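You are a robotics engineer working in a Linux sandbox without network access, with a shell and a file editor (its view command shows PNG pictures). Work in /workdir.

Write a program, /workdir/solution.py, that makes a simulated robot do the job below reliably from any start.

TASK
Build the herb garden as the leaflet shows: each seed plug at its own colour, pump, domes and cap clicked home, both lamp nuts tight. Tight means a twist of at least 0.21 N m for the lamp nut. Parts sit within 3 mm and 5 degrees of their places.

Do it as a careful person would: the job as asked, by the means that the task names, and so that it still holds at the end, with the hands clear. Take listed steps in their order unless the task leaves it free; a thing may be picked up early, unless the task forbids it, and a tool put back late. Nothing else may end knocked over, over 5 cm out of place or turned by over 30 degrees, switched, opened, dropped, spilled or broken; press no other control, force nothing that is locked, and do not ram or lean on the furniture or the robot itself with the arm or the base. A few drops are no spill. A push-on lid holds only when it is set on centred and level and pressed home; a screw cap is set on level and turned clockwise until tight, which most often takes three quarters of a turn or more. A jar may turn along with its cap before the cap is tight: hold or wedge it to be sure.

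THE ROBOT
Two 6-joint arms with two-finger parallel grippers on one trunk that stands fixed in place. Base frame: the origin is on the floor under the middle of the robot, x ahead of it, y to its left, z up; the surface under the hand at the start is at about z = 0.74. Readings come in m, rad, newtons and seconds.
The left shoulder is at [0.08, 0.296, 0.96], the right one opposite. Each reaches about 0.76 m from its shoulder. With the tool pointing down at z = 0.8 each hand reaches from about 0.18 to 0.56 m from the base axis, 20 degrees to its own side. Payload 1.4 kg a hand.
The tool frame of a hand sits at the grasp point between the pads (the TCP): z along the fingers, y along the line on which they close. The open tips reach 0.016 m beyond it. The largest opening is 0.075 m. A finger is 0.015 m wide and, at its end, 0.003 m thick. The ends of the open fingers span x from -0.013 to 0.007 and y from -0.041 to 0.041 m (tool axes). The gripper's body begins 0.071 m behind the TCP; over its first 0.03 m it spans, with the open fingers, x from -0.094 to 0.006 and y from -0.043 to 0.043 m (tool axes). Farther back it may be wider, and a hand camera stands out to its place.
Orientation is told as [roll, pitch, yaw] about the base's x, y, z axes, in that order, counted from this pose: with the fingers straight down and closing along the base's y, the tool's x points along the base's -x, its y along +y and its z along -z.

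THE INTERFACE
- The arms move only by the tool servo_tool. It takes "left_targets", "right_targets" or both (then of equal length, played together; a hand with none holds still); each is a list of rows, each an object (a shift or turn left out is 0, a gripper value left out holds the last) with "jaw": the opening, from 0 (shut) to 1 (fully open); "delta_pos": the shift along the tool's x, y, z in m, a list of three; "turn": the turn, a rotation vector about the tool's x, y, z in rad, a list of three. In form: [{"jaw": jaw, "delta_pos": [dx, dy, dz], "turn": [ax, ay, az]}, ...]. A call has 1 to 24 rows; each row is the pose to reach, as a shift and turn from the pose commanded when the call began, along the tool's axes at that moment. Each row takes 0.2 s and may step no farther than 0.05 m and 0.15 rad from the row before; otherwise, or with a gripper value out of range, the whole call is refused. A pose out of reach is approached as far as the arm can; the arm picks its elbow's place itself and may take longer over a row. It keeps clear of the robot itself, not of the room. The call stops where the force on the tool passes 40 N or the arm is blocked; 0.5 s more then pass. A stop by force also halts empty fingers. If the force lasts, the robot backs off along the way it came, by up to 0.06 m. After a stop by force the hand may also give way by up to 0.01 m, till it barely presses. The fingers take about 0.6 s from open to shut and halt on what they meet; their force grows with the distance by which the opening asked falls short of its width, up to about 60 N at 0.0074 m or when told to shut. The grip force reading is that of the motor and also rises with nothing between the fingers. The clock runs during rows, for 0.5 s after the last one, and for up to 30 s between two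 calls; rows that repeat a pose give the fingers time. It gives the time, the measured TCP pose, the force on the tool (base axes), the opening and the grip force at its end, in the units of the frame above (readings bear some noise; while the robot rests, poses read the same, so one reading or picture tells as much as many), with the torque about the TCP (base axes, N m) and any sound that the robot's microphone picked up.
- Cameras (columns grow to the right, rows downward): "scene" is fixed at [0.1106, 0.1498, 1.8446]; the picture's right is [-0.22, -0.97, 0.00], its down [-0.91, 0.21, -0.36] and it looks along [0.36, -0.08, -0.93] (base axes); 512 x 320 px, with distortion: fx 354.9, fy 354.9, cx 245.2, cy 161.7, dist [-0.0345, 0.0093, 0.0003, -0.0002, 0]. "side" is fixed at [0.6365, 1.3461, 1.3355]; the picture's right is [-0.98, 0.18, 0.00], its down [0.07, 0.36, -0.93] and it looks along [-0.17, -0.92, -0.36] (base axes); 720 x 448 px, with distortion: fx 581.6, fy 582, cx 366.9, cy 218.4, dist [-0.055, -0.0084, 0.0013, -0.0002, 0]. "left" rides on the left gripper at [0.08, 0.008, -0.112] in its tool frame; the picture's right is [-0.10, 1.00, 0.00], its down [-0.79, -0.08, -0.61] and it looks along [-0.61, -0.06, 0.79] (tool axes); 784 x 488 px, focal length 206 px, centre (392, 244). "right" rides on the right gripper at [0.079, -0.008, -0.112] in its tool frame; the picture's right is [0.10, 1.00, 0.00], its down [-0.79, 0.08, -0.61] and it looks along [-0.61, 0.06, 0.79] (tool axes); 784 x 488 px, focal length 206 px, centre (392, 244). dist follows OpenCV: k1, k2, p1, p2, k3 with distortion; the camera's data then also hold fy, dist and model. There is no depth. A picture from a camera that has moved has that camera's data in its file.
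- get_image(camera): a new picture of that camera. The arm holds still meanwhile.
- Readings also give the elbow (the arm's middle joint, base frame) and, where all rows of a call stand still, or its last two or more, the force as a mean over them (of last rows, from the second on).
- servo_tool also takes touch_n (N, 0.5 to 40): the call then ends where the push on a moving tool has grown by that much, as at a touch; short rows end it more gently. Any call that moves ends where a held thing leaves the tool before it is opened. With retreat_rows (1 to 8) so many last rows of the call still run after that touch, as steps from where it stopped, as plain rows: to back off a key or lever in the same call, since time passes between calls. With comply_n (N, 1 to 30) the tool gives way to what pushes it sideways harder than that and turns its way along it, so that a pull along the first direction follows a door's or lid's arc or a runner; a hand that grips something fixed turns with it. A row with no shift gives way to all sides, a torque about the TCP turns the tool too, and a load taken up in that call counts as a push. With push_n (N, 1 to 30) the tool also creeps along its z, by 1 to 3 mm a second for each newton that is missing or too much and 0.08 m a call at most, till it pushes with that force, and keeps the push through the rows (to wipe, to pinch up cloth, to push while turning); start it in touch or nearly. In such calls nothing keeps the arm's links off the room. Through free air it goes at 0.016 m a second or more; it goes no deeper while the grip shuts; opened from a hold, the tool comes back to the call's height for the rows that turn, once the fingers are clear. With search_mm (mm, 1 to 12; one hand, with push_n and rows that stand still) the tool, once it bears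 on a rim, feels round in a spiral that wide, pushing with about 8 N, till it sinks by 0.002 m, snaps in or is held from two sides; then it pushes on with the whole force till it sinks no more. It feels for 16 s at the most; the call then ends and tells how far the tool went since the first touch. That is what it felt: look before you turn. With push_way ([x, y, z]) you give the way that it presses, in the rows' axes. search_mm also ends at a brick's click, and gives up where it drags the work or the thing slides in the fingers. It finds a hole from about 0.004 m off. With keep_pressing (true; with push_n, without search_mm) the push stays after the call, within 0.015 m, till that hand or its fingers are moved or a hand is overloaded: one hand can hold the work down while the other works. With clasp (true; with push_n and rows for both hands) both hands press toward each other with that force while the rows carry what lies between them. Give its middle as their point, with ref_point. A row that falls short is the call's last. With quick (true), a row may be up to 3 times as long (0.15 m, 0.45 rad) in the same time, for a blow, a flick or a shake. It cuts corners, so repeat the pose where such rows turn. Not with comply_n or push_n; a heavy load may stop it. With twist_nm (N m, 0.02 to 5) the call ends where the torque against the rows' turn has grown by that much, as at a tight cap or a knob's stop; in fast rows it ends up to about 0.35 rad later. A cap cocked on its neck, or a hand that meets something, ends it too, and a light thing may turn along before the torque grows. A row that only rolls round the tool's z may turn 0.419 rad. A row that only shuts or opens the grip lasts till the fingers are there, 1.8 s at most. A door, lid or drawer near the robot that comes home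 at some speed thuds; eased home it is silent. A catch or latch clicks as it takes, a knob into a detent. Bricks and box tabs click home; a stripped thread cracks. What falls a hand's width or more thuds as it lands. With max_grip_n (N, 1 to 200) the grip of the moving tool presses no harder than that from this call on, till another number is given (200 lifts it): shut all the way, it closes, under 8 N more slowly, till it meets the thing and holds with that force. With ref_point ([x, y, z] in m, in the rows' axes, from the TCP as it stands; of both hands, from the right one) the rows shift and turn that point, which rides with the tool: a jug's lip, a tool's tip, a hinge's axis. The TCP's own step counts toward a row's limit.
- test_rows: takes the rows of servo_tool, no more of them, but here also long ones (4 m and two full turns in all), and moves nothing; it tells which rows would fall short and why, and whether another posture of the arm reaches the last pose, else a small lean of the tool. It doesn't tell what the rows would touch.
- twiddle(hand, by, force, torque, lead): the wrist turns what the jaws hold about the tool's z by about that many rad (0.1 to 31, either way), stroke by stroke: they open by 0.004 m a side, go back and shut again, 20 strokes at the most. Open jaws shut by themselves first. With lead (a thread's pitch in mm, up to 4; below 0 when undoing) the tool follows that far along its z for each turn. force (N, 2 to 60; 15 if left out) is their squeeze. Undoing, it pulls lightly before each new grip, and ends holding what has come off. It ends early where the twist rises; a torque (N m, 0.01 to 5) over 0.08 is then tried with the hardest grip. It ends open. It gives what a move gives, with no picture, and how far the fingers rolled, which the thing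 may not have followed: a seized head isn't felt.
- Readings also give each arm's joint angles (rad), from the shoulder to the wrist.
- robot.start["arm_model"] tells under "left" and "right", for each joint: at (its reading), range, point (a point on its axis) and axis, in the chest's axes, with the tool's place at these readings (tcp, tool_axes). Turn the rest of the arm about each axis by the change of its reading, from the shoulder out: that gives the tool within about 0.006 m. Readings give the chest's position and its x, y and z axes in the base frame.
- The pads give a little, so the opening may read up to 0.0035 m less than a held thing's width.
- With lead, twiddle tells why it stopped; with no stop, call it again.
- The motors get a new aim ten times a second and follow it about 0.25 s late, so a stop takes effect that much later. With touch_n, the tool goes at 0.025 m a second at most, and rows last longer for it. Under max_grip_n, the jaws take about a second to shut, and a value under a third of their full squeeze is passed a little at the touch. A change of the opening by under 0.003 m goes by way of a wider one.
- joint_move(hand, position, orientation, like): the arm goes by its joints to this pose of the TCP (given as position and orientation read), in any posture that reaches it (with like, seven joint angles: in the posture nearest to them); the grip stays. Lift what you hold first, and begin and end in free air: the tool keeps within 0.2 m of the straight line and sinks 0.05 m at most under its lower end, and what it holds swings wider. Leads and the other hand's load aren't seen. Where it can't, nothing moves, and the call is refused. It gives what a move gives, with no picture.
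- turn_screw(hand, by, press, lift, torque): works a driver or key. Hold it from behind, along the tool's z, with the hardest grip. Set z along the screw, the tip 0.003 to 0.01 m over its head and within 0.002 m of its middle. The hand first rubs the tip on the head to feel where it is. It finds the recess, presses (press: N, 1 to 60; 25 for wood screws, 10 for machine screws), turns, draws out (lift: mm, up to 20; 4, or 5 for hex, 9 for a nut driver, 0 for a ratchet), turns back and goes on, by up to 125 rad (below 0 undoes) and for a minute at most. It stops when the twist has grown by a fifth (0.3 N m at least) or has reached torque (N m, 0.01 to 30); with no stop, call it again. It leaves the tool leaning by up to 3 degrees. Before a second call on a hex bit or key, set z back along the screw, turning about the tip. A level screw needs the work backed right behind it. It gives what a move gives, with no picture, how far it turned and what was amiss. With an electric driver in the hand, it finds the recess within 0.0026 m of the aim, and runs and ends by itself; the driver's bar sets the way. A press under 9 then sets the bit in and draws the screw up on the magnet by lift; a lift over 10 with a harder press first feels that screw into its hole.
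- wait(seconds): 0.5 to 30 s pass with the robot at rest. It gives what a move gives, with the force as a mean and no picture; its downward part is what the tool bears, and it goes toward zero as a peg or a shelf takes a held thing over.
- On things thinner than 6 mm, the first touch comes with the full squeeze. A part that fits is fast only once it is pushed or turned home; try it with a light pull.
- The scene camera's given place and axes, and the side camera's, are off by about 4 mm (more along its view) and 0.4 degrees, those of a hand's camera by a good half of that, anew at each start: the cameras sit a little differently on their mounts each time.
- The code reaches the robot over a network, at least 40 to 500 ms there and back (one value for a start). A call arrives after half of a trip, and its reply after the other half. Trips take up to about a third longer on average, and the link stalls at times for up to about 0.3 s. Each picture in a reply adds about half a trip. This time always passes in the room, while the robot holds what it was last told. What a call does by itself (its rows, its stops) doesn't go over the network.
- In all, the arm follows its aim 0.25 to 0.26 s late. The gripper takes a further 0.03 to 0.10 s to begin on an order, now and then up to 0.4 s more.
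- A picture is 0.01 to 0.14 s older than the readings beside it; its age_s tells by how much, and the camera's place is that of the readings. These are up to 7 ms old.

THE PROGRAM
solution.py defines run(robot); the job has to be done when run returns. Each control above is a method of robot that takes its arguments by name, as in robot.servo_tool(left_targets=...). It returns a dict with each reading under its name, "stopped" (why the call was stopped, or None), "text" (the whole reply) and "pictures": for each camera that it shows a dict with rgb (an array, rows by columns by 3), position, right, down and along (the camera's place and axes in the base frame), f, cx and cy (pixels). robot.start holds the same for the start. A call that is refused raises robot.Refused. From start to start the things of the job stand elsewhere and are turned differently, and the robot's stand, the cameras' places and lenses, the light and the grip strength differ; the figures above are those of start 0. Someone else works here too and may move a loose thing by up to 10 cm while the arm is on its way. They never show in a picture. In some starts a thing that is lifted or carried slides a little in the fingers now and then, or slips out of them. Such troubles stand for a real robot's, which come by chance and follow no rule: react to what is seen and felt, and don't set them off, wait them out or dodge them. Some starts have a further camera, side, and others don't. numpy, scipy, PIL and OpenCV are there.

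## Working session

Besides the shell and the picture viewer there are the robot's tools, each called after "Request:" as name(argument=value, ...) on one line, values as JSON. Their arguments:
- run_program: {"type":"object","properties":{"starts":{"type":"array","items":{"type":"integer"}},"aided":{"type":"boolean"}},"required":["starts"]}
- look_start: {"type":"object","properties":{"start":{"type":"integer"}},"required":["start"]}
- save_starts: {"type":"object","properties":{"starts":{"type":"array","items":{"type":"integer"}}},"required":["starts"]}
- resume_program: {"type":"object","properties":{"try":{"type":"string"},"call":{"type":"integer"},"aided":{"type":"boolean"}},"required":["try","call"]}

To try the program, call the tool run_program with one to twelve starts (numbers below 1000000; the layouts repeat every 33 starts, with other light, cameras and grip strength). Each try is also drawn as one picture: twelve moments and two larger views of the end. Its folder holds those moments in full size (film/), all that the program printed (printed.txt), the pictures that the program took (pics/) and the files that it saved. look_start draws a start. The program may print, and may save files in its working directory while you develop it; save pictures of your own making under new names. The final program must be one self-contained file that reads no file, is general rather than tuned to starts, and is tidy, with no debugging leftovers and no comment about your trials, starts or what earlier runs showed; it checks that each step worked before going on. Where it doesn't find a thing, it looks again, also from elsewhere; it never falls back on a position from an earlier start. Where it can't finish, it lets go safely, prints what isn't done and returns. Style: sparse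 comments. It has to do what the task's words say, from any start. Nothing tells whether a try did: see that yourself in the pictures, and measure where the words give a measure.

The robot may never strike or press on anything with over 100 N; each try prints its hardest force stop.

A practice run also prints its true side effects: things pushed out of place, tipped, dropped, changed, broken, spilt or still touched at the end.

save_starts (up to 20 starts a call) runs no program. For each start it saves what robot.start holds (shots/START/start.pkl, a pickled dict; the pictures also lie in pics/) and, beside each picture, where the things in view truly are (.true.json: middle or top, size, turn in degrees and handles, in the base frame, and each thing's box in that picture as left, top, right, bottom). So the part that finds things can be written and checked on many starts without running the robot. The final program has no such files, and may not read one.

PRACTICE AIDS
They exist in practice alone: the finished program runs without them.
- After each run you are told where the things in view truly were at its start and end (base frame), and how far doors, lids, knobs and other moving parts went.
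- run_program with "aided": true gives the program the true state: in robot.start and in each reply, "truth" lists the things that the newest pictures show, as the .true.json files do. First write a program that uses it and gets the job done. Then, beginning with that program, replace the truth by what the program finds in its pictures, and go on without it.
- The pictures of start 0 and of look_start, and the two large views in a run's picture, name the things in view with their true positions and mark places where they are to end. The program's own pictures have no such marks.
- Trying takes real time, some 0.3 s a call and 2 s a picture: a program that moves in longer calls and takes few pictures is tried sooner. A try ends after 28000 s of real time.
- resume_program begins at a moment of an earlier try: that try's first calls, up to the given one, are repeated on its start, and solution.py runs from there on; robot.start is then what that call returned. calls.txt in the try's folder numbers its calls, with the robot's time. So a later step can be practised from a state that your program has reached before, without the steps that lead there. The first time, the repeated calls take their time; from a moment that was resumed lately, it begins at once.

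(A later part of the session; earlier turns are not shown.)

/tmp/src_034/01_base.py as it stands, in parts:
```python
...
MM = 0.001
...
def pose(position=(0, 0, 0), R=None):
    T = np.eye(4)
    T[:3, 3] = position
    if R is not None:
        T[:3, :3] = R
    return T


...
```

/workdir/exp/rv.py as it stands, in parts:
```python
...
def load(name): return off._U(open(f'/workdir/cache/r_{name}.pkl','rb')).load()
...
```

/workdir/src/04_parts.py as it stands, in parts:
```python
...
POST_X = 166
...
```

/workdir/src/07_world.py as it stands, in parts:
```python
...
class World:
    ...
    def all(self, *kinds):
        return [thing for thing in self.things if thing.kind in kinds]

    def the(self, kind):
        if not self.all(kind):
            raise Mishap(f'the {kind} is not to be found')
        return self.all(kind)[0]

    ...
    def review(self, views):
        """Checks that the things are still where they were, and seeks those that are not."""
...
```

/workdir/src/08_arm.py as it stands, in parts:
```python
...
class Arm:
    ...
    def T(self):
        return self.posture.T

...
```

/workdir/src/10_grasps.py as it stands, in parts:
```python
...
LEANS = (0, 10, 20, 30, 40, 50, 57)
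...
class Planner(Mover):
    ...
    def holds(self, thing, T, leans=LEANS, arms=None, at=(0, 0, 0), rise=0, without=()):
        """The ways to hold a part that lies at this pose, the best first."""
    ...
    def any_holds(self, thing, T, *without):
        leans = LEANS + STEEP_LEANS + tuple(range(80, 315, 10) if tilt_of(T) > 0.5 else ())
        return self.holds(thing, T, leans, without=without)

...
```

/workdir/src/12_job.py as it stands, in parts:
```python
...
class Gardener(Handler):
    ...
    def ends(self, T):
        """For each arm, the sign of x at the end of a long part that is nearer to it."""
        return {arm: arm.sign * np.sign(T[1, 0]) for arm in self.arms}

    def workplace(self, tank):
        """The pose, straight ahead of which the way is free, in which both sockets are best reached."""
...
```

```bash
cd /workdir && cat src/10_grasps.py; sed -n 88,125p runs/045_start357/dbg.txt | cut -c1-220; echo; sed -n 55,75p runs/045_start351/dbg.txt | cut -c1-220
```

```text
# ---------------------------------------------------------------- choosing grasps

Grip = namedtuple('Grip', 'widths tips force')
Hold = namedtuple('Hold', 'cost arm lean azimuth width G')


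def all_round(width):
    return dict.fromkeys(range(0, 360, 15), width)


# A part's width (mm) at each turn of the hand about it, the height of the fingertips on it, and the squeeze.
GRIPS = {'basket': Grip(all_round(33), 41.5, 20), 'dome': Grip(all_round(39.8), 12, 45),
         'cap': Grip(all_round(35.6), 4.5, 50), 'nut': Grip(all_round(31.5), 3.5, 25),
         'deck': Grip(all_round(26.6), 8, 50), 'pump': Grip({0: 31.7, 90: 39.7, 180: 31.7, 270: 39.7}, 11, 55),
         'post': Grip(dict.fromkeys((0, 90, 180, 270), 15.8), 122, 50), 'bar': Grip({0: 48, 180: 48}, 3, 30),
         'tank': Grip({90: 37, 270: 37}, 55, 35), **dict.fromkeys(HERBS, Grip(all_round(24), 48.5, 20))}
LEANS = (0, 10, 20, 30, 40, 50, 57)
STEEP_LEANS = (-45, -38, 63, 70)
SPARE = 0.014
PAD = np.array([0.5, 0, 10]) * MM


@functools.lru_cache(maxsize=None)
def grasp_pose(kind, lean, azimuth):
    """The hand's pose in a part's axes."""
    tips = max(6.1 * np.sin(lean * DEG), -4.2 * np.sin(lean * DEG)) + 6 * max(np.cos(lean * DEG), 0)
    return pose(EZ * (GRIPS[kind].tips + tips) * MM, rz(azimuth * DEG) @ ry(-lean * DEG) @ DOWN) @ pose(-PAD)


def makeshifts(thing):
    """Poorer grips, each with its flaw and width: high up with the very fingertips, or on the ends of a lying part."""
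    kind, shape, T = thing.kind, thing.shape, thing.T
    widths, tips, _ = GRIPS[kind]
    if tilt_of(T) < 0.5:
        widths = widths if kind in SYMMETRY else dict.fromkeys(range(0, 360, 5), widths[0])
        higher = np.clip(shape.high[2] - (tips + 10.5) * MM, 0, 0.011)
        for azimuth, width in widths.items():
            yield 0, width * MM, [raised(grasp_pose(kind, lean, azimuth), higher) for lean in (10, 25, 44, 50, 55, 60, 70)]
        return
    yaw = np.arctan2(T[1, 2], T[0, 2]) if tilt_of(T) < 2.6 else yaw_of(T)
    for turn, rise, slide in itertools.product(range(0, 360, 90), (0, 3, 6), (0, -0.5, 0.5)):
        frame = pose(thing.middle + rise * MM * EZ + slide * shape.centre[2] * T[:3, 2], rz(yaw + turn * DEG))
        x, y, _ = carry(inv(frame) @ T, shape.points).T
        y = y[np.abs(x) < np.abs(x).min() + 8 * MM]
        if np.ptp(y) < OPEN - SPARE and abs(y.min() + y.max()) < 4 * MM:
            grips = [inv(T) @ frame @ pose(R=ry(-lean * DEG) @ DOWN) @ pose(-PAD) for lean in LEANS]
            yield 0.5 * rise + abs(slide), np.ptp(y), grips


def hover_height(kind):
    return max(0.03, SHAPES[kind].high[2] - GRIPS[kind].tips * MM + 0.012)


def awkwardness(q, T, gap, room):
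    lean = 180 - tilt_of(T) / DEG
    return (abs(lean - 10) / 15 + (q[5] / 1.2) ** 2 + 2 * abs(q[4]) + 6 * max(0, 0.9 - q[2])
            + 6 * max(0, 0.2 - joint_margin(q)) + 500 * max(0, 0.008 - gap) + 150 * max(0, 0.02 - room))


def matching(kind, picks, puts):
    """The cheapest pair of holds that are one and the same grip on a part."""
    period = SYMMETRY.get(kind, 1)
    cheapest = {(hold.arm, hold.lean, hold.azimuth % period): hold for hold in reversed(puts)}
    pairs = [(pick, cheapest.get((pick.arm, pick.lean, pick.azimuth % period))) for pick in picks]
    return min(((pick.cost + put.cost, pick, put) for pick, put in pairs if put), key=lambda p: p[0], default=None)


class Planner(Mover):
    """Decides how to hold a part, and where to set it down between two grips."""

    def rate(self, arm, poses, width, rise, things, margin=0.07):
        """The cost of each pose of the hand; infinite where it can't come down there from above."""
        costs, usable = np.full(len(poses), np.inf), []
        for k, T in enumerate(poses):
            above = arm.reach(raised(T, rise), margin)
            q = None if above is None else arm.reach(T, margin)
            if q is not None:
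                usable.append((k, above, arm_balls(arm, q, width)))
        if usable:
            balls = np.array([entry[2] for entry in usable])
            body = np.hstack([balls[:, balls[0, :, 3] > 0] + (0, 0, height, 0) for height in (0.02, 0.06)])
            for (k, above, _), gap, room in zip(usable, clearance(balls, things, TABLE - MM), clearance(body, things, 0)):
                if gap > 1.5 * MM:
                    shunned = sum(np.exp(-(norm(above - q) / 0.4) ** 2) for q in arm.troubles)
                    cramped = poses[k][0, 3] < 0.33 and max(0, 0.012 - arm.trunk_gap(arm.reach(poses[k], 0)))
                    costs[k] = awkwardness(above, poses[k], gap, room) + 2 * shunned + 200 * cramped
        return costs

    def holds(self, thing, T, leans=LEANS, arms=None, at=(0, 0, 0), rise=0, without=()):
        """The ways to hold a part that lies at this pose, the best first."""
        kind, found = thing.kind, []
        widths, things = GRIPS[kind].widths, self.obstacles(thing, *without)
        for arm, width in itertools.product(arms or self.arms, set(widths.values())):
            grips = [(lean, azimuth, pose(at) @ grasp_pose(kind, lean, azimuth))
                     for lean in leans for azimuth in widths if widths[azimuth] == width]
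            grips = [grip for grip in grips if abs(T[2] @ grip[2][:, 1]) < 0.3 and T[2] @ grip[2][:, 2] < -0.3]
            costs = self.rate(arm, [T @ G for _, _, G in grips], width * MM + SPARE, max(rise, hover_height(kind)), things)
            found += [Hold(cost + 10 * abs(T[2] @ G[:, 1]), arm, lean, azimuth, width * MM, G)
                      for cost, (lean, azimuth, G) in zip(costs, grips) if cost < np.inf]
        return sorted(found, key=lambda hold: hold.cost)

    def any_holds(self, thing, T, *without):
        leans = LEANS + STEEP_LEANS + tuple(range(80, 315, 10) if tilt_of(T) > 0.5 else ())
        return self.holds(thing, T, leans, without=without)

    def inspect(self, thing):
        """Finds out how a small part lies, from close by and from several sides."""
        poses = [pose(thing.middle + 0.05 * EZ) @ grasp_pose('nut', lean, azimuth)
                 for lean in (10, 25, 40, 55) for azimuth in range(0, 360, 20)]
        arm, costs = min(((arm, self.rate(arm, poses, OPEN, 0, self.obstacles())) for arm in self.arms),
                         key=lambda entry: np.sort(entry[1])[:8].clip(max=20).sum())
        views = []
        while len(views) < 3 and costs.min() < np.inf:
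            T = poses[costs.argmin()]
            costs[[other[:3, 1] @ T[:3, 1] > 0.6 for other in poses]] = np.inf
            self.go({arm: arm.solve(T)}, OPEN)
            views.append(self.glance(arm, thing))
        if views:
            self.world.reconsider(thing, views)

    def spots(self, thing, arms, reserved, handy=0.37):
        """Free places for a part, the handiest first."""
        world = self.world
        if thing.kind == 'deck':
            yield carry(world.the('tank').T, EZ * SHAPES['tank'].high[2])
            return
        low, high = world.bounds
        places = np.array(list(itertools.product(*map(np.arange, low + 0.04, high - 0.04, (0.01, 0.01)), [TABLE])))
        for bar in world.all('bar'):
            if thing.kind not in ('nut', 'post') and not bar.parent:
                places = np.vstack([places, carry(bar.T, np.linspace((-0.12, 0, 0.0158), (0.12, 0, 0.0158), 25))])
        room = np.full(len(places), 1.0)
        for other in self.obstacles(thing) + reserved:
            outside = np.abs(carry(inv(other.T), places) - other.shape.centre) - (other.shape.high - other.shape.centre)
            level = np.maximum(outside, 0) * norm(other.T[:2, :3], axis=0)
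            room = np.minimum(room, norm(level, axis=1) + (other.shape is SHAPES['bar']) * (places[:, 2] > TABLE + 0.01))
        cost = 2 * norm(places - thing.middle, axis=1) + 50 * np.maximum(0, 0.065 - room)
        for arm in arms:
            cost += 10 * np.maximum(0, np.abs(norm(places[:, :2] - shoulder(arm.side)[:2, 3], axis=1) - handy) - 0.07)
        cost[room < 0.032] = np.inf
        while cost.min() < np.inf:
            place = places[cost.argmin()]
            cost[norm(places - place, axis=1) < 0.04] = np.inf
            yield place

    def stretch(self, thing, reserved):
        """A makeshift hold on a part that is all but out of reach or hemmed in, and a handier pose for it."""
        kind, things, holds = thing.kind, self.obstacles(thing), []
        for arm, (flaw, width, grips) in itertools.product(self.arms, makeshifts(thing)):
            costs = self.rate(arm, [thing.T @ G for G in grips], width + SPARE, hover_height(kind), things, 0.002)
            holds += [Hold(cost + flaw, arm, None, None, width, G) for cost, G in zip(costs, grips) if cost < np.inf]
        R = levelled(kind, thing.T)[:3, :3]
        for hold in sorted(holds, key=lambda hold: hold.cost)[:1]:
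            for place in itertools.islice(self.spots(thing, [hold.arm], reserved, 0.5), 25):
                poses = [pose(place) @ resting(kind, rz(yaw * DEG) @ R) for yaw in range(-60, 61, 10)]
                costs = self.rate(hold.arm, [T @ hold.G for T in poses], hold.width + SPARE, 0.03, things)
                costs[clearance(np.array([shape_balls(raised(T, 0.01), thing.shape) for T in poses]), things, 0) < 9 * MM] = np.inf
                if costs.min() < np.inf and self.any_holds(thing, poses[costs.argmin()]):
                    dbg('stretch', hold.G[:3, 3], hold.arm.solve(thing.T @ hold.G))
                    return hold, poses[costs.argmin()]
        self.world.distrust(thing, 0.9)
        raise Mishap(f'the {kind} cannot be gripped where it is')

    def plan(self, thing, puts, reserved=None):
        """The hold with which to pick a part up, and where to set it down unless it can go straight to a put."""
        kind, picks = thing.kind, self.any_holds(thing, thing.T)
        if not picks:
            return self.stretch(thing, reserved or [])
        direct = matching(kind, picks, puts)
        if direct and not reserved:
            return direct[1], None
        arms, options = {hold.arm for hold in picks[:1] + puts[:1]}, []
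        tilt = float(tilt_of(thing.T))
        halfway = TIPPED.get(kind, []) * (tilt > 2.4) + [levelled(kind, thing.T)[:3, :3]] * (tilt > 1)
        for place in itertools.islice(self.spots(thing, arms, reserved or []), 25):
            onward = puts
            for R in [np.eye(3)] + halfway:
                period = SYMMETRY.get(kind, 1) if R[2, 2] > 0.9 else 360
                for yaw in range(0, period, 30):
                    T = pose(place) @ resting(kind, rz(yaw * DEG) @ R)
                    there = self.any_holds(thing, T)
                    first, second = matching(kind, picks, there), matching(kind, there, onward or there)
                    if first and second:
                        options.append((first[0] + second[0] + 0.3 * len(options), first[1], T))
                if options:
                    break
                onward = there
            if len(options) >= 3:
                break
        if not options:
            raise Mishap(f'there is no place to set the {kind} down')
        return min(options, key=lambda option: option[0])[1:]
[97 165s] pick nut right lean 30 cost 4.2 [ 0.466 -0.156  0.74 ]
[100 173s]     look r bar 0.90/142/3 tank 0.77/120/16 nut 0.82/107/11 basi 0.87/144/14 NUT 0.02/66/0
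[100 173s] MISHAP tank within reach the nut is not where it was seen
[124 206s]     sought bar 0.55 0.96 [ 0.922 -1.855 -0.762 -4.829 -0.933  0.071]
[124 206s] gone nut
[124 206s] found nut [ 0.378 -0.199  0.74 ] 0.76 0
[124 206s] TOUR missing []
[129 218s] reconsidered nut was 0.74 [('0.74', [0.0, 0.0, 1.0]), ('0.74', [0.0, 0.0, 1.0]), ('0.72', [0.0, 0.0, -1.0]), ('0.72', [0.0, 0.0, -1.0]), ('0.67', [0.9, 0.3, -0.4]), ('0.66', [-0.9, -0.2, 0.4])]
[129 218s] end holds [40, 20]
[129 218s] tank goal [ 0.44 -0.01  0.74] 90.0 [40, 20]
[129 218s] pick nut right lean 10 cost 1.9 [ 0.472 -0.224  0.74 ]
[131 223s]     look r rack 0.81/65/1 tank 0.77/107/2 nut 0.78/100/3 thym 0.95/89/0 NUT 0.93/74/1
[131 223s]   approach [ 1.771 -0.254 -0.345]
[132 225s]   approach [-0.034 -0.902  0.532]
[133 226s] gripped nut [-3.0999999999999983] spare 26
[135 228s]     look r rack 0.81/76/4 tank 0.76/103/6 nut 0.80/105/3 thym 0.94/87/1 NUT 0.95/49/0
[135 228s]   in hand [-0.166  0.127  0.207  0.028 -0.269 -0.026]
[135 228s] set down nut [ 0.4  -0.58  0.74]
[138 235s]     look r post 0.82/117/2 cap 0.94/133/5 rack 0.80/42/1 dome 0.97/153/1 NUT 0.95/49/0
[139 237s]   approach [ 1.283 -1.549 -0.263]
[142 240s]     look r post 0.90/124/5 cap 0.95/155/3 rack 0.83/60/0 dome 0.97/153/0 NUT 0.95/71/0
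[142 240s] MISHAP tank within reach there is no place to set the nut down
[166 274s]     sought bar 0.55 0.95 [ 1.296 -0.691 -0.191 -6.273  1.196 -0.261]
[166 274s] TOUR missing []
[166 274s] end holds [40, 20]
[166 274s] tank goal [ 0.445 -0.01   0.74 ] 90.0 [40, 20]
[166 274s] MISHAP tank within reach there is no place to set the nut down
[190 310s]     sought bar 0.55 0.95 [ 0.74   0.876  0.326 -6.57   0.982 -0.037]
[190 310s] TOUR missing []
[190 310s] end holds [40, 20]
[190 310s] tank goal [ 0.445 -0.01   0.74 ] 90.0 [40, 20]
[190 310s] MISHAP tank within reach there is no place to set the nut down
[214 346s]     sought bar 0.55 0.96 [-1.224 -0.194 -1.087 -4.943 -0.717  0.301]
[214 346s] TOUR missing []
[214 346s] end holds [40, 20]
[214 346s] tank goal [ 0.445 -0.01   0.74 ] 90.0 [40, 20]
[214 346s] MISHAP tank within reach there is no place to set the nut down
[238 382s]     sought bar 0.55 0.95 [ 0.659  0.169  0.327 -5.577  0.782 -0.224]

[56 97s]   in hand [ 2.152  0.034 -1.138  0.031 -0.235 -0.019]
[56 97s] set down nut [ 0.315 -0.55   0.74 ]
[59 106s]     look r post 0.95/113/2 dome 0.98/159/0 dome 0.97/92/2 hold 0.82/111/4 NUT 0.94/45/0
[60 108s]   approach [ 2.443 -2.056  0.541]
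[63 111s]     look r post 0.94/114/0 dome 0.98/156/0 dome 0.96/152/0 hold 0.82/111/1 NUT 0.96/75/0
[63 111s] pick nut left lean 10 cost 2.1 [ 0.412 -0.045  0.74 ]
[67 121s]     look l bar 0.99/242/1 tank 0.76/121/13 cap 0.91/60/1 rack 0.83/72/3 NUT 0.01/73/0
[67 121s] MISHAP tank within reach the nut is not where it was seen
[91 155s] gone nut
[91 155s] found nut [0.457 0.044 0.74 ] 0.69 0
[91 155s] TOUR missing []
[94 164s] reconsidered nut was 0.62 [('0.72', [-0.0, 0.0, -1.0]), ('0.62', [-0.0, -0.0, 1.0]), ('0.63', [-0.0, -0.0, 1.0]), ('0.62', [-0.0, -0.0, 1.0]), ('0.68', [0.8, -0.4, -0.3]), ('0.66', [0.8, -0.5, -0.3])]
[94 164s] end holds [20, 10]
[94 164s] tank goal [ 0.435 -0.     0.74 ] -90.0 [20, 10]
[94 164s] MISHAP tank within reach there is no place to set the nut down
[118 227s] TOUR missing []
[118 227s] end holds [20, 10]
[118 227s] tank goal [ 0.435 -0.     0.74 ] -90.0 [20, 10]
[118 227s] MISHAP tank within reach there is no place to set the nut down
[142 288s] TOUR missing []
[142 288s] end holds [20, 10]
```

```bash
cd /workdir && cat exp/rep.py exp/rc.py; cat src/04_parts.py; ls runs/045_start357
```

```text
"""rep.py RUN CALL...: replays the run's own program and saves (G, views[, thing]) before the review/reconsider at these calls -> cache/r_RUN_CALL.pkl"""
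import sys,os,re,glob,pickle,cv2
run=sys.argv[1];calls=sorted(map(int,sys.argv[2:]));D=f'/workdir/runs/{run}'
os.chdir(D);g={'__name__':'sol'};exec(compile(open(D+'/solution.py').read(),'sol','exec'),g)
for k in [k for k in g if k.startswith('dbg')]: g[k]=lambda *a:None
src=open('/workdir/off.py').read();exec(src[src.index('def readlog'):src.index('def views_of')])
saved=[(int(m[1]),m[2]) for m in re.finditer(r'\[(\d+) \d+s\] SAVED (.*)',open(D+'/dbg.txt').read()) if m[2]!='cleared' and int(m[1])<calls[0]]
class Rp(Replay):
    t=property(lambda s:next(s.L[k][2]['time_s'] for k in range(s.n,-1,-1) if 'time_s' in s.L[k][2]))
R=Rp(run);g['_REC']=R
R.n,name=saved[-1];G=g['load_state'](run,name,R)
if 'Dropper' in g:
    drops={int(m[1]):m[2] for m in re.finditer(r'\[(\d+) \d+s\] DROPPED \w+ (\w+)',open(D+'/dbg.txt').read())};play=g['Gardener'].play
    def p(s,ways,width=None,**o):
        if R.n+1 not in drops: return play(s,ways,width,**o)
        arm=getattr(s,drops[R.n+1]);k=len(R.L[R.n+1][1][arm.side+'_targets']);play(s,{a:w[:k] for a,w in ways.items()})
        play(s,{arm:[arm.aim]*2},arm.width+0.012)
        if arm.held.kind=='bar': play(s,{arm:[arm.aim]*3})
        play(s,{arm:[arm.aim]*8},0);return False
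    g['Dropper'].play=p
def hook(f):
    def h(s,*a):
        if R.n in calls:
            c=G.__class__;G.__class__=g['Gardener'];G.robot=None;open(f'/workdir/cache/r_{run}_{R.n}.pkl','wb').write(g['dumps']((G,*a)));G.robot=R;G.__class__=c;print('saved',run,R.n)
        if R.n>=calls[-1]: sys.exit()
        return f(s,*a)
    return h
W=g['World'];W.review=hook(W.review);W.reconsider=hook(W.reconsider)
G.build()
import sys;sys.path[:0]=['/workdir/exp']
from rv import *
ims=[]
for n in sys.argv[1:]:
    G,t,views=load(n);print('==',n);c0=t.middle;t0=time.process_time();G.world.reconsider(t,views);print('cpu %.1f'%(time.process_time()-t0));t=G.world.things[-1]
    for v in views:
        c=v.pixels(carry(inv(v.T),c0));s=90;ims.append(overlay(v,[Posed(t.T,t.shape)],130/s,(*(c-s),*(c+s))))
    print(t.kind,len(G.any_holds(t,t.T)))
mont(ims,'/workdir/v/a.png',6)
# ---------------------------------------------------------------- the kit and the hands (mm)

WOOD, WHITE, DARK, TEAL = (130, 99, 66), (180, 179, 173), (55, 55, 54), (62, 142, 138)
GLASS, SOIL, MIRROR = (132, 146, 144), (58, 48, 42), (np.nan,) * 3
HERBS = {'basil': ((62, 124, 66), -118), 'thyme': ((102, 72, 138), -58),
         'dill': ((185, 152, 42), 58), 'chive': ((160, 54, 50), 118)}
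POST_X = 166
SHOULDER = 149.7 * MM
STORED = np.array([(-42, 0, 8), (42, 0, 8)]) * MM
# A finger in sections: z, x of its back edge, and y of its inner and outer face.
FINGER = np.array([(16, -3.7, 0, 2.6), (-10, -26.6, 0.8, 7.0), (-50, -62, 2.7, 23.2), (-63, -92, 3, 28)])
OPEN = 0.075


@functools.lru_cache(maxsize=200)
def hand(width):
    """The gripper at an opening, in the tool's axes; of its edges only the outline is kept."""
    solids = [Solid(DARK, Polytope(list(itertools.product((-94, 7), (-43, 43), (-87, -56))), [])),
              Solid(DARK, Round(-215, -86, 57, x=-44))]
    for s, k in itertools.product((-1, 1), range(3)):
        corners = [(x, s * (y + width / MM / 2), z) for z, back, inner, outer in FINGER[k:k + 2]
                   for x in (back, 6.6) for y in (inner, outer)]
        solids.append(Solid(DARK, Polytope(corners, [(0, 4), (3, 7)] if k < 2 else [])))
    return Shape(*solids)


@functools.lru_cache(maxsize=200)
def hand_balls(width):
    """Centres and radii of balls that cover the fingers, the gripper's body and its camera."""
    balls = [(86.5, y, -120.7, 14.5) for y in (-11, 11)] + [(x, 0, -120, 11) for x in (10, 28, 46, 64)]
    balls += [(-44, 0, z, 40) for z in (-120, -155, -190)]
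    balls += [(x, y, z, 6) for x in np.linspace(-91, 4, 7) for y in np.linspace(-40, 40, 6) for z in (-60, -84)]
    for z in (16, 11, 5, -2, -9, -16, -23, -30, -37, -44, -52):
        back, inner, outer = (np.interp(z, FINGER[::-3, 0], FINGER[::-3, k]) for k in (1, 2, 3))
        balls += [(x, s * (y + width / MM / 2), z, 0) for x in np.linspace(back, 6.6, 3 if z > 0 else 5)
                  for y in (inner, outer) for s in (-1, 1)]
    return np.array(balls) * MM


def kit():
    bore, filler, ends = Round(30, 48.9, 27), Round(0, 22.8, 20.4), (-POST_X, POST_X)
    shapes = {
        'tank': Shape(Solid(WHITE, box(368, 119.8, 0, 69.4), [box(294, 107.6, 62, 69.4), box(294, 98, 7, 62)]
                            + [box(17, 17, 40, 69.4, x) for x in ends]),
                      Solid(TEAL, box(46, 38, 7, 13), [box(41.6, 33.6, 7, 13), box(13, 38, 7, 13)]),
                      Solid(TEAL, box(100, 0.2, 20.8, 51, y=-60))),
        'deck': Shape(Solid(DARK, box(291.6, 106, 0, 4.5), [Round(0, 4.5, 31, x=x) for _, x in HERBS.values()]
                            + [filler]),
                      Solid(DARK, Round(4.5, 22.8, 26.6), [filler]),
                      *[Solid(colour, box(48.4, 21.6, 4.5, 4.8, x, -37.4)) for colour, x in HERBS.values()]),
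        'basket': Shape(*[Solid(WHITE, Round(*ring), [bore]) for ring in (
            (0, 35.8, 24.5, 30.4), (35.8, 38.8, 42.25), (38.8, 47, 33), (47, 48.9, 33, 31.7))], smooth=True),
        'dome': Shape(Solid(GLASS, Round(0, 28.6, 39.8)), Solid(GLASS, Round(28.6, 33.6, 39.8, 33.8))),
        'cap': Shape(Solid(TEAL, Round(0, 17.9, 35.4)), Solid(TEAL, Round(17.9, 20.8, 35.4, 31.5))),
        'nut': Shape(Solid(DARK, Round(0, 11.4, 30.6)), Solid(DARK, Round(11.4, 15.1, 30.6, 26))),
        'pump': Shape(Solid(DARK, box(39.7, 31.7, 0, 27.6)), Solid(DARK, Round(27.6, 35.5, 7.2))),
        'bar': Shape(Solid(WHITE, box(368, 48, 0, 15.7), [Round(0, 15.7, 10, x=x) for x in ends]),
                     Solid(TEAL, box(279.4, 15.6, 15.7, 15.9))),
        'post': Shape(Solid(MIRROR, box(15.8, 15.8, 0, 149.7)), Solid(MIRROR, Round(149.7, 174.5, 7.4))),
        'rack': Shape(Solid(WOOD, box(251, 52, 6, 19.5), [Round(6, 19.5, 23.4, x=x) for x in (-90, -30, 30, 90)]),
                      Solid(WOOD, box(320, 52, 0, 6))),
        'holder': Shape(Solid(WOOD, box(150, 50, 0, 8)),
                        *[Solid(WOOD, box(30, 30, 8, 29, x), [box(18.4, 18.4, 8, 29, x)]) for x in (-42, 42)]),
        'leaflet': Shape(Solid(WHITE, Polytope([(x + d, y, z) for x, z in ((0, 0), (150, 260))
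                                                for d in (0, 3) for y in (-210, 210)]))),
    }
    shapes['stand'] = Shape(*shapes['holder'].solids, *[Solid(MIRROR, body) for x in (-42, 42) for body in (
        box(15.8, 15.8, 8, 157.7, x), Round(157.7, 182.5, 7.4, x=x))])
    for herb, (colour, _) in HERBS.items():
        shapes[herb] = Shape(Solid(SOIL, Round(0, 41.3, 18.7, 24)), Solid(colour, Round(41.3, 59, 24)))
    return shapes


SHAPES = kit()
SMALL = ('basket', 'dome', 'cap', 'nut', 'pump', *HERBS)
KINDS = ('tank', 'deck', 'bar', 'post', 'rack', *SMALL)
COUNTS = {'basket': 4, 'dome': 4, 'post': 2, 'nut': 2}
WEIGHTS = {'deck': 1.7, 'pump': 0.6, 'post': 1.0, 'bar': 1.2}
# The turn about its own z after which a part looks the same; round parts are not listed.
SYMMETRY = {'tank': 360, 'deck': 360, 'leaflet': 360, 'bar': 180, 'pump': 180, 'rack': 180, 'holder': 180,
            'stand': 180, 'post': 90}
# The turns from upright in which a part comes to rest once it has tipped over.
TIPPED = {**dict.fromkeys(HERBS, [ry(86.4 * DEG)]), **dict.fromkeys(('dome', 'cap', 'nut', 'post'), [ry(90 * DEG)]),
          'basket': [ry(76 * DEG)], 'pump': [ry(90 * DEG), rx(90 * DEG)]}


def rests(kind):
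    return [np.eye(3), *TIPPED.get(kind, []), rx(np.pi)]


def resting(kind, R):
    """A part's pose on the plane z = 0, turned by R, with its middle over the origin."""
    shape = SHAPES[kind]
    return pose((*-(R @ shape.centre)[:2], -(shape.corners @ R[2]).min()), R)


def levelled(kind, T):
    """The nearest pose in which a part lies still on a level floor."""
    ups = [R[2] for R in rests(kind)]
    if kind not in SYMMETRY:
        ups = [np.r_[unit(T[2, :2]) * norm(up[:2]), up[2]] for up in ups]
    up = max(ups, key=lambda up: up @ T[2, :3])
    middle = pose(carry(T, SHAPES[kind].centre))
    return middle @ pose(R=rot(cross(T[:3, :3] @ up, EZ))) @ inv(middle) @ T
calls.txt
dbg.txt
film
film.png
log.pkl
pics
printed.txt
solution.py
state_survey.pkl
views.pkl
```

```bash
cd /workdir && timeout 100 python see.py 045_start351 92:nut:50 93:nut:50 94:nut:50; sed -n 88,98p runs/045_start351/calls.txt | cut -c1-150
```

```text
88 152.2 s get_image
89 155.2 s servo_tool
90 155.3 s get_image
91 155.5 s get_image
92 160.0 s servo_tool
93 163.9 s servo_tool
94 164.0 s get_image
95 194.9 s servo_tool
96 197.0 s servo_tool
97 201.7 s servo_tool
98 203.7 s servo_tool
```

```bash
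cd /workdir && timeout 300 python exp/rep.py 045_start351 94 && timeout 200 python exp/rc.py 045_start351_94; cat exp/rv.py; timeout 400 python exp/rep.py 045_start357 166
```

```text
saved 045_start351 94
== 045_start351_94
reconsidered nut was 0.62 [('0.72', [-0.0, 0.0, -1.0]), ('0.62', [-0.0, -0.0, 1.0]), ('0.63', [-0.0, -0.0, 1.0]), ('0.62', [-0.0, -0.0, 1.0]), ('0.68', [0.8, -0.4, -0.3]), ('0.66', [0.8, -0.5, -0.3])]
cpu 0.2
nut 2
"""rv.py RUN_CALL[:x,y,z] ...: reruns a saved review; with a point, crops of it from the best views -> v/a.png"""
import sys;sys.path[:0]=['/workdir','/workdir/exp']
import off
from off import *
def load(name): return off._U(open(f'/workdir/cache/r_{name}.pkl','rb')).load()
if __name__=='__main__':
  ims=[]
  for a in [a for a in sys.argv[1:] if a[0]!='-']:
    a=a.split(':');G,views=load(a[0]);print('==',a[0],len(views))
    if isinstance(G.world.lost,set): G.world.lost={k:np.array(eval(a[1]))[:2]+0.05 for k in G.world.lost}
    if '-v' in sys.argv: off.dbg2=print
    t=time.process_time()
    if '-n' not in sys.argv: G.world.review(views);print('cpu %.1f'%(time.process_time()-t))
    if len(a)>1:
        p=np.array(eval(a[1]));r=float(a[2]) if len(a)>2 else 0.06
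        def px(v): return v.pixels(carry(inv(v.T),p))
        for v in sorted([v for v in views if v.contains(px(v)) and not v.hidden[int(px(v)[1]),int(px(v)[0])]],key=lambda v:norm(v.T[:3,3]-p))[:4]:
            c=px(v);s=r*206/carry(inv(v.T),p)[2];ims.append(overlay(v,[],160/s,(*(c-s),*(c+s))))
  if ims: mont(ims,'/workdir/v/a.png',4)
saved 045_start357 166
```

View /workdir/v/a.png

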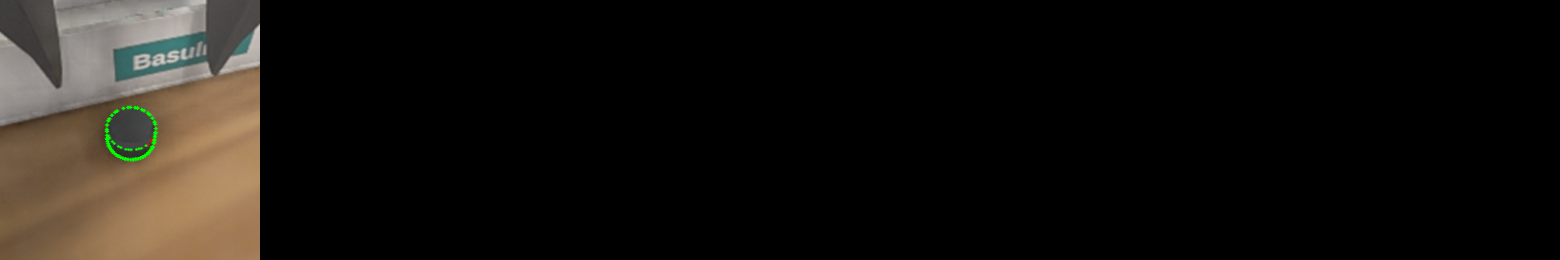

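```bash
cd /workdir && cat > t_.py <<'E'
import sys;sys.path[:0]=['/workdir/exp']
from rv import *
G,views=load('045_start357_166')
G.world.review(views)
tank=G.world.the('tank');goal=G.workplace(tank)
nuts = dict(zip(sorted(G.world.all('nut'), key=lambda nut: -nut.T[1, 3]), G.ends(goal).items()))
for n,(arm,end) in nuts.items():
    print(n.T.round(3),arm.side)
    picks=G.any_holds(n,n.T)
    print([(h.arm.side[0],h.lean,h.azimuth,round(h.cost,1)) for h in picks][:30])
    puts=G.holds(n, goal @ pose((end * POST_X * MM, 0, 0.21)), LEANS[:4], [arm])
    print([(h.arm.side[0],h.lean,h.azimuth,round(h.cost,1)) for h in puts][:10])
for t in G.world.things: print(t.kind,t.T[:3,3].round(3))
E
timeout 100 python t_.py; grep -n "lose(" src/*.py
```

```text
    sought bar 0.55 0.95 [ 1.2956 -0.6906 -0.1906 -6.2728  1.1959 -0.2611]
[[ 1.     0.    -0.003  0.375]
 [ 0.     1.     0.024 -0.199]
 [ 0.003 -0.024  1.     0.74 ]
 [ 0.     0.     0.     1.   ]] left
[('r', 10, 15, np.float64(2.6)), ('r', 10, 30, np.float64(2.8)), ('r', 10, 0, np.float64(2.9)), ('r', 0, 15, np.float64(3.0)), ('r', 0, 30, np.float64(3.1)), ('r', 0, 0, np.float64(3.1)), ('r', 10, 345, np.float64(3.1)), ('r', 0, 345, np.float64(3.2)), ('r', 0, 330, np.float64(3.5)), ('r', 0, 45, np.float64(3.8)), ('r', 20, 15, np.float64(4.0)), ('r', 20, 30, np.float64(4.1)), ('r', 10, 45, np.float64(4.1)), ('r', 20, 0, np.float64(4.2)), ('r', 0, 315, np.float64(4.6)), ('r', 20, 45, np.float64(5.7)), ('r', -38, 330, np.float64(7.5))]
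[('l', 20, 240, np.float64(0.8)), ('l', 20, 255, np.float64(0.8)), ('l', 20, 225, np.float64(1.0)), ('l', 20, 270, np.float64(1.1)), ('l', 20, 210, np.float64(1.4)), ('l', 20, 285, np.float64(1.4)), ('l', 30, 240, np.float64(1.5)), ('l', 30, 255, np.float64(1.5)), ('l', 30, 225, np.float64(1.9)), ('l', 30, 270, np.float64(1.9))]
[[ 0.768  0.641 -0.     0.401]
 [-0.641  0.768 -0.    -0.578]
 [-0.     0.     1.     0.74 ]
 [ 0.     0.     0.     1.   ]] right
[('r', 10, 315, np.float64(2.4)), ('r', 10, 330, np.float64(2.4)), ('r', 10, 30, np.float64(2.5)), ('r', 0, 30, np.float64(2.7)), ('r', 0, 330, np.float64(2.7)), ('r', 0, 15, np.float64(2.7)), ('r', 0, 345, np.float64(2.7)), ('r', 0, 0, np.float64(2.7)), ('r', 10, 300, np.float64(2.7)), ('r', 0, 315, np.float64(2.8)), ('r', 20, 0, np.float64(3.1)), ('r', 0, 300, np.float64(3.1)), ('r', 20, 345, np.float64(3.1)), ('r', 20, 330, np.float64(3.1)), ('r', 20, 15, np.float64(3.1)), ('r', 30, 0, np.float64(3.1)), ('r', 10, 345, np.float64(3.2)), ('r', 10, 15, np.float64(3.2)), ('r', 20, 30, np.float64(3.3)), ('r', 20, 315, np.float64(3.3)), ('r', 30, 345, np.float64(3.4)), ('r', 30, 15, np.float64(3.4)), ('r', 40, 0, np.float64(3.7)), ('r', 10, 0, np.float64(3.7)), ('r', 20, 300, np.float64(3.8)), ('r', 30, 330, np.float64(3.8)), ('r', 30, 30, np.float64(3.8)), ('r', 20, 60, np.float64(3.9)), ('r', 40, 345, np.float64(4.2)), ('r', 40, 15, np.float64(4.2))]
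[('r', 10, 285, np.float64(0.4)), ('r', 10, 270, np.float64(0.5)), ('r', 10, 300, np.float64(0.6)), ('r', 20, 285, np.float64(0.7)), ('r', 10, 255, np.float64(0.8)), ('r', 10, 315, np.float64(0.9)), ('r', 20, 270, np.float64(0.9)), ('r', 20, 300, np.float64(0.9)), ('r', 20, 255, np.float64(1.2)), ('r', 20, 315, np.float64(1.2))]
deck [0.532 0.242 0.74 ]
bar [ 0.325 -0.098  0.74 ]
tank [ 0.621 -0.083  0.74 ]
leaflet [ 0.765 -0.167  0.74 ]
rack [ 0.482 -0.327  0.74 ]
holder [ 0.525 -0.507  0.74 ]
post [ 0.484 -0.512  0.748]
post [ 0.567 -0.503  0.748]
dome [ 0.356 -0.394  0.74 ]
dome [ 0.402 -0.465  0.74 ]
cap [ 0.326 -0.528  0.74 ]
nut [ 0.401 -0.578  0.74 ]
pump [0.326 0.023 0.755]
basket [0.324 0.154 0.74 ]
chive [ 0.325 -0.221  0.756]
basil [ 0.32  -0.14   0.756]
dome [ 0.553 -0.41   0.74 ]
dill [ 0.632 -0.327  0.746]
thyme [ 0.512 -0.327  0.746]
basket [0.515 0.416 0.74 ]
basket [0.376 0.377 0.74 ]
basket [0.301 0.378 0.74 ]
dome [ 0.689 -0.338  0.74 ]
nut [ 0.375 -0.199  0.74 ]
src/07_world.py:351:    def lose(self, thing):
src/07_world.py:365:                    self.lose(thing)
src/12_job.py:416:                self.world.lose(arm.held)
```

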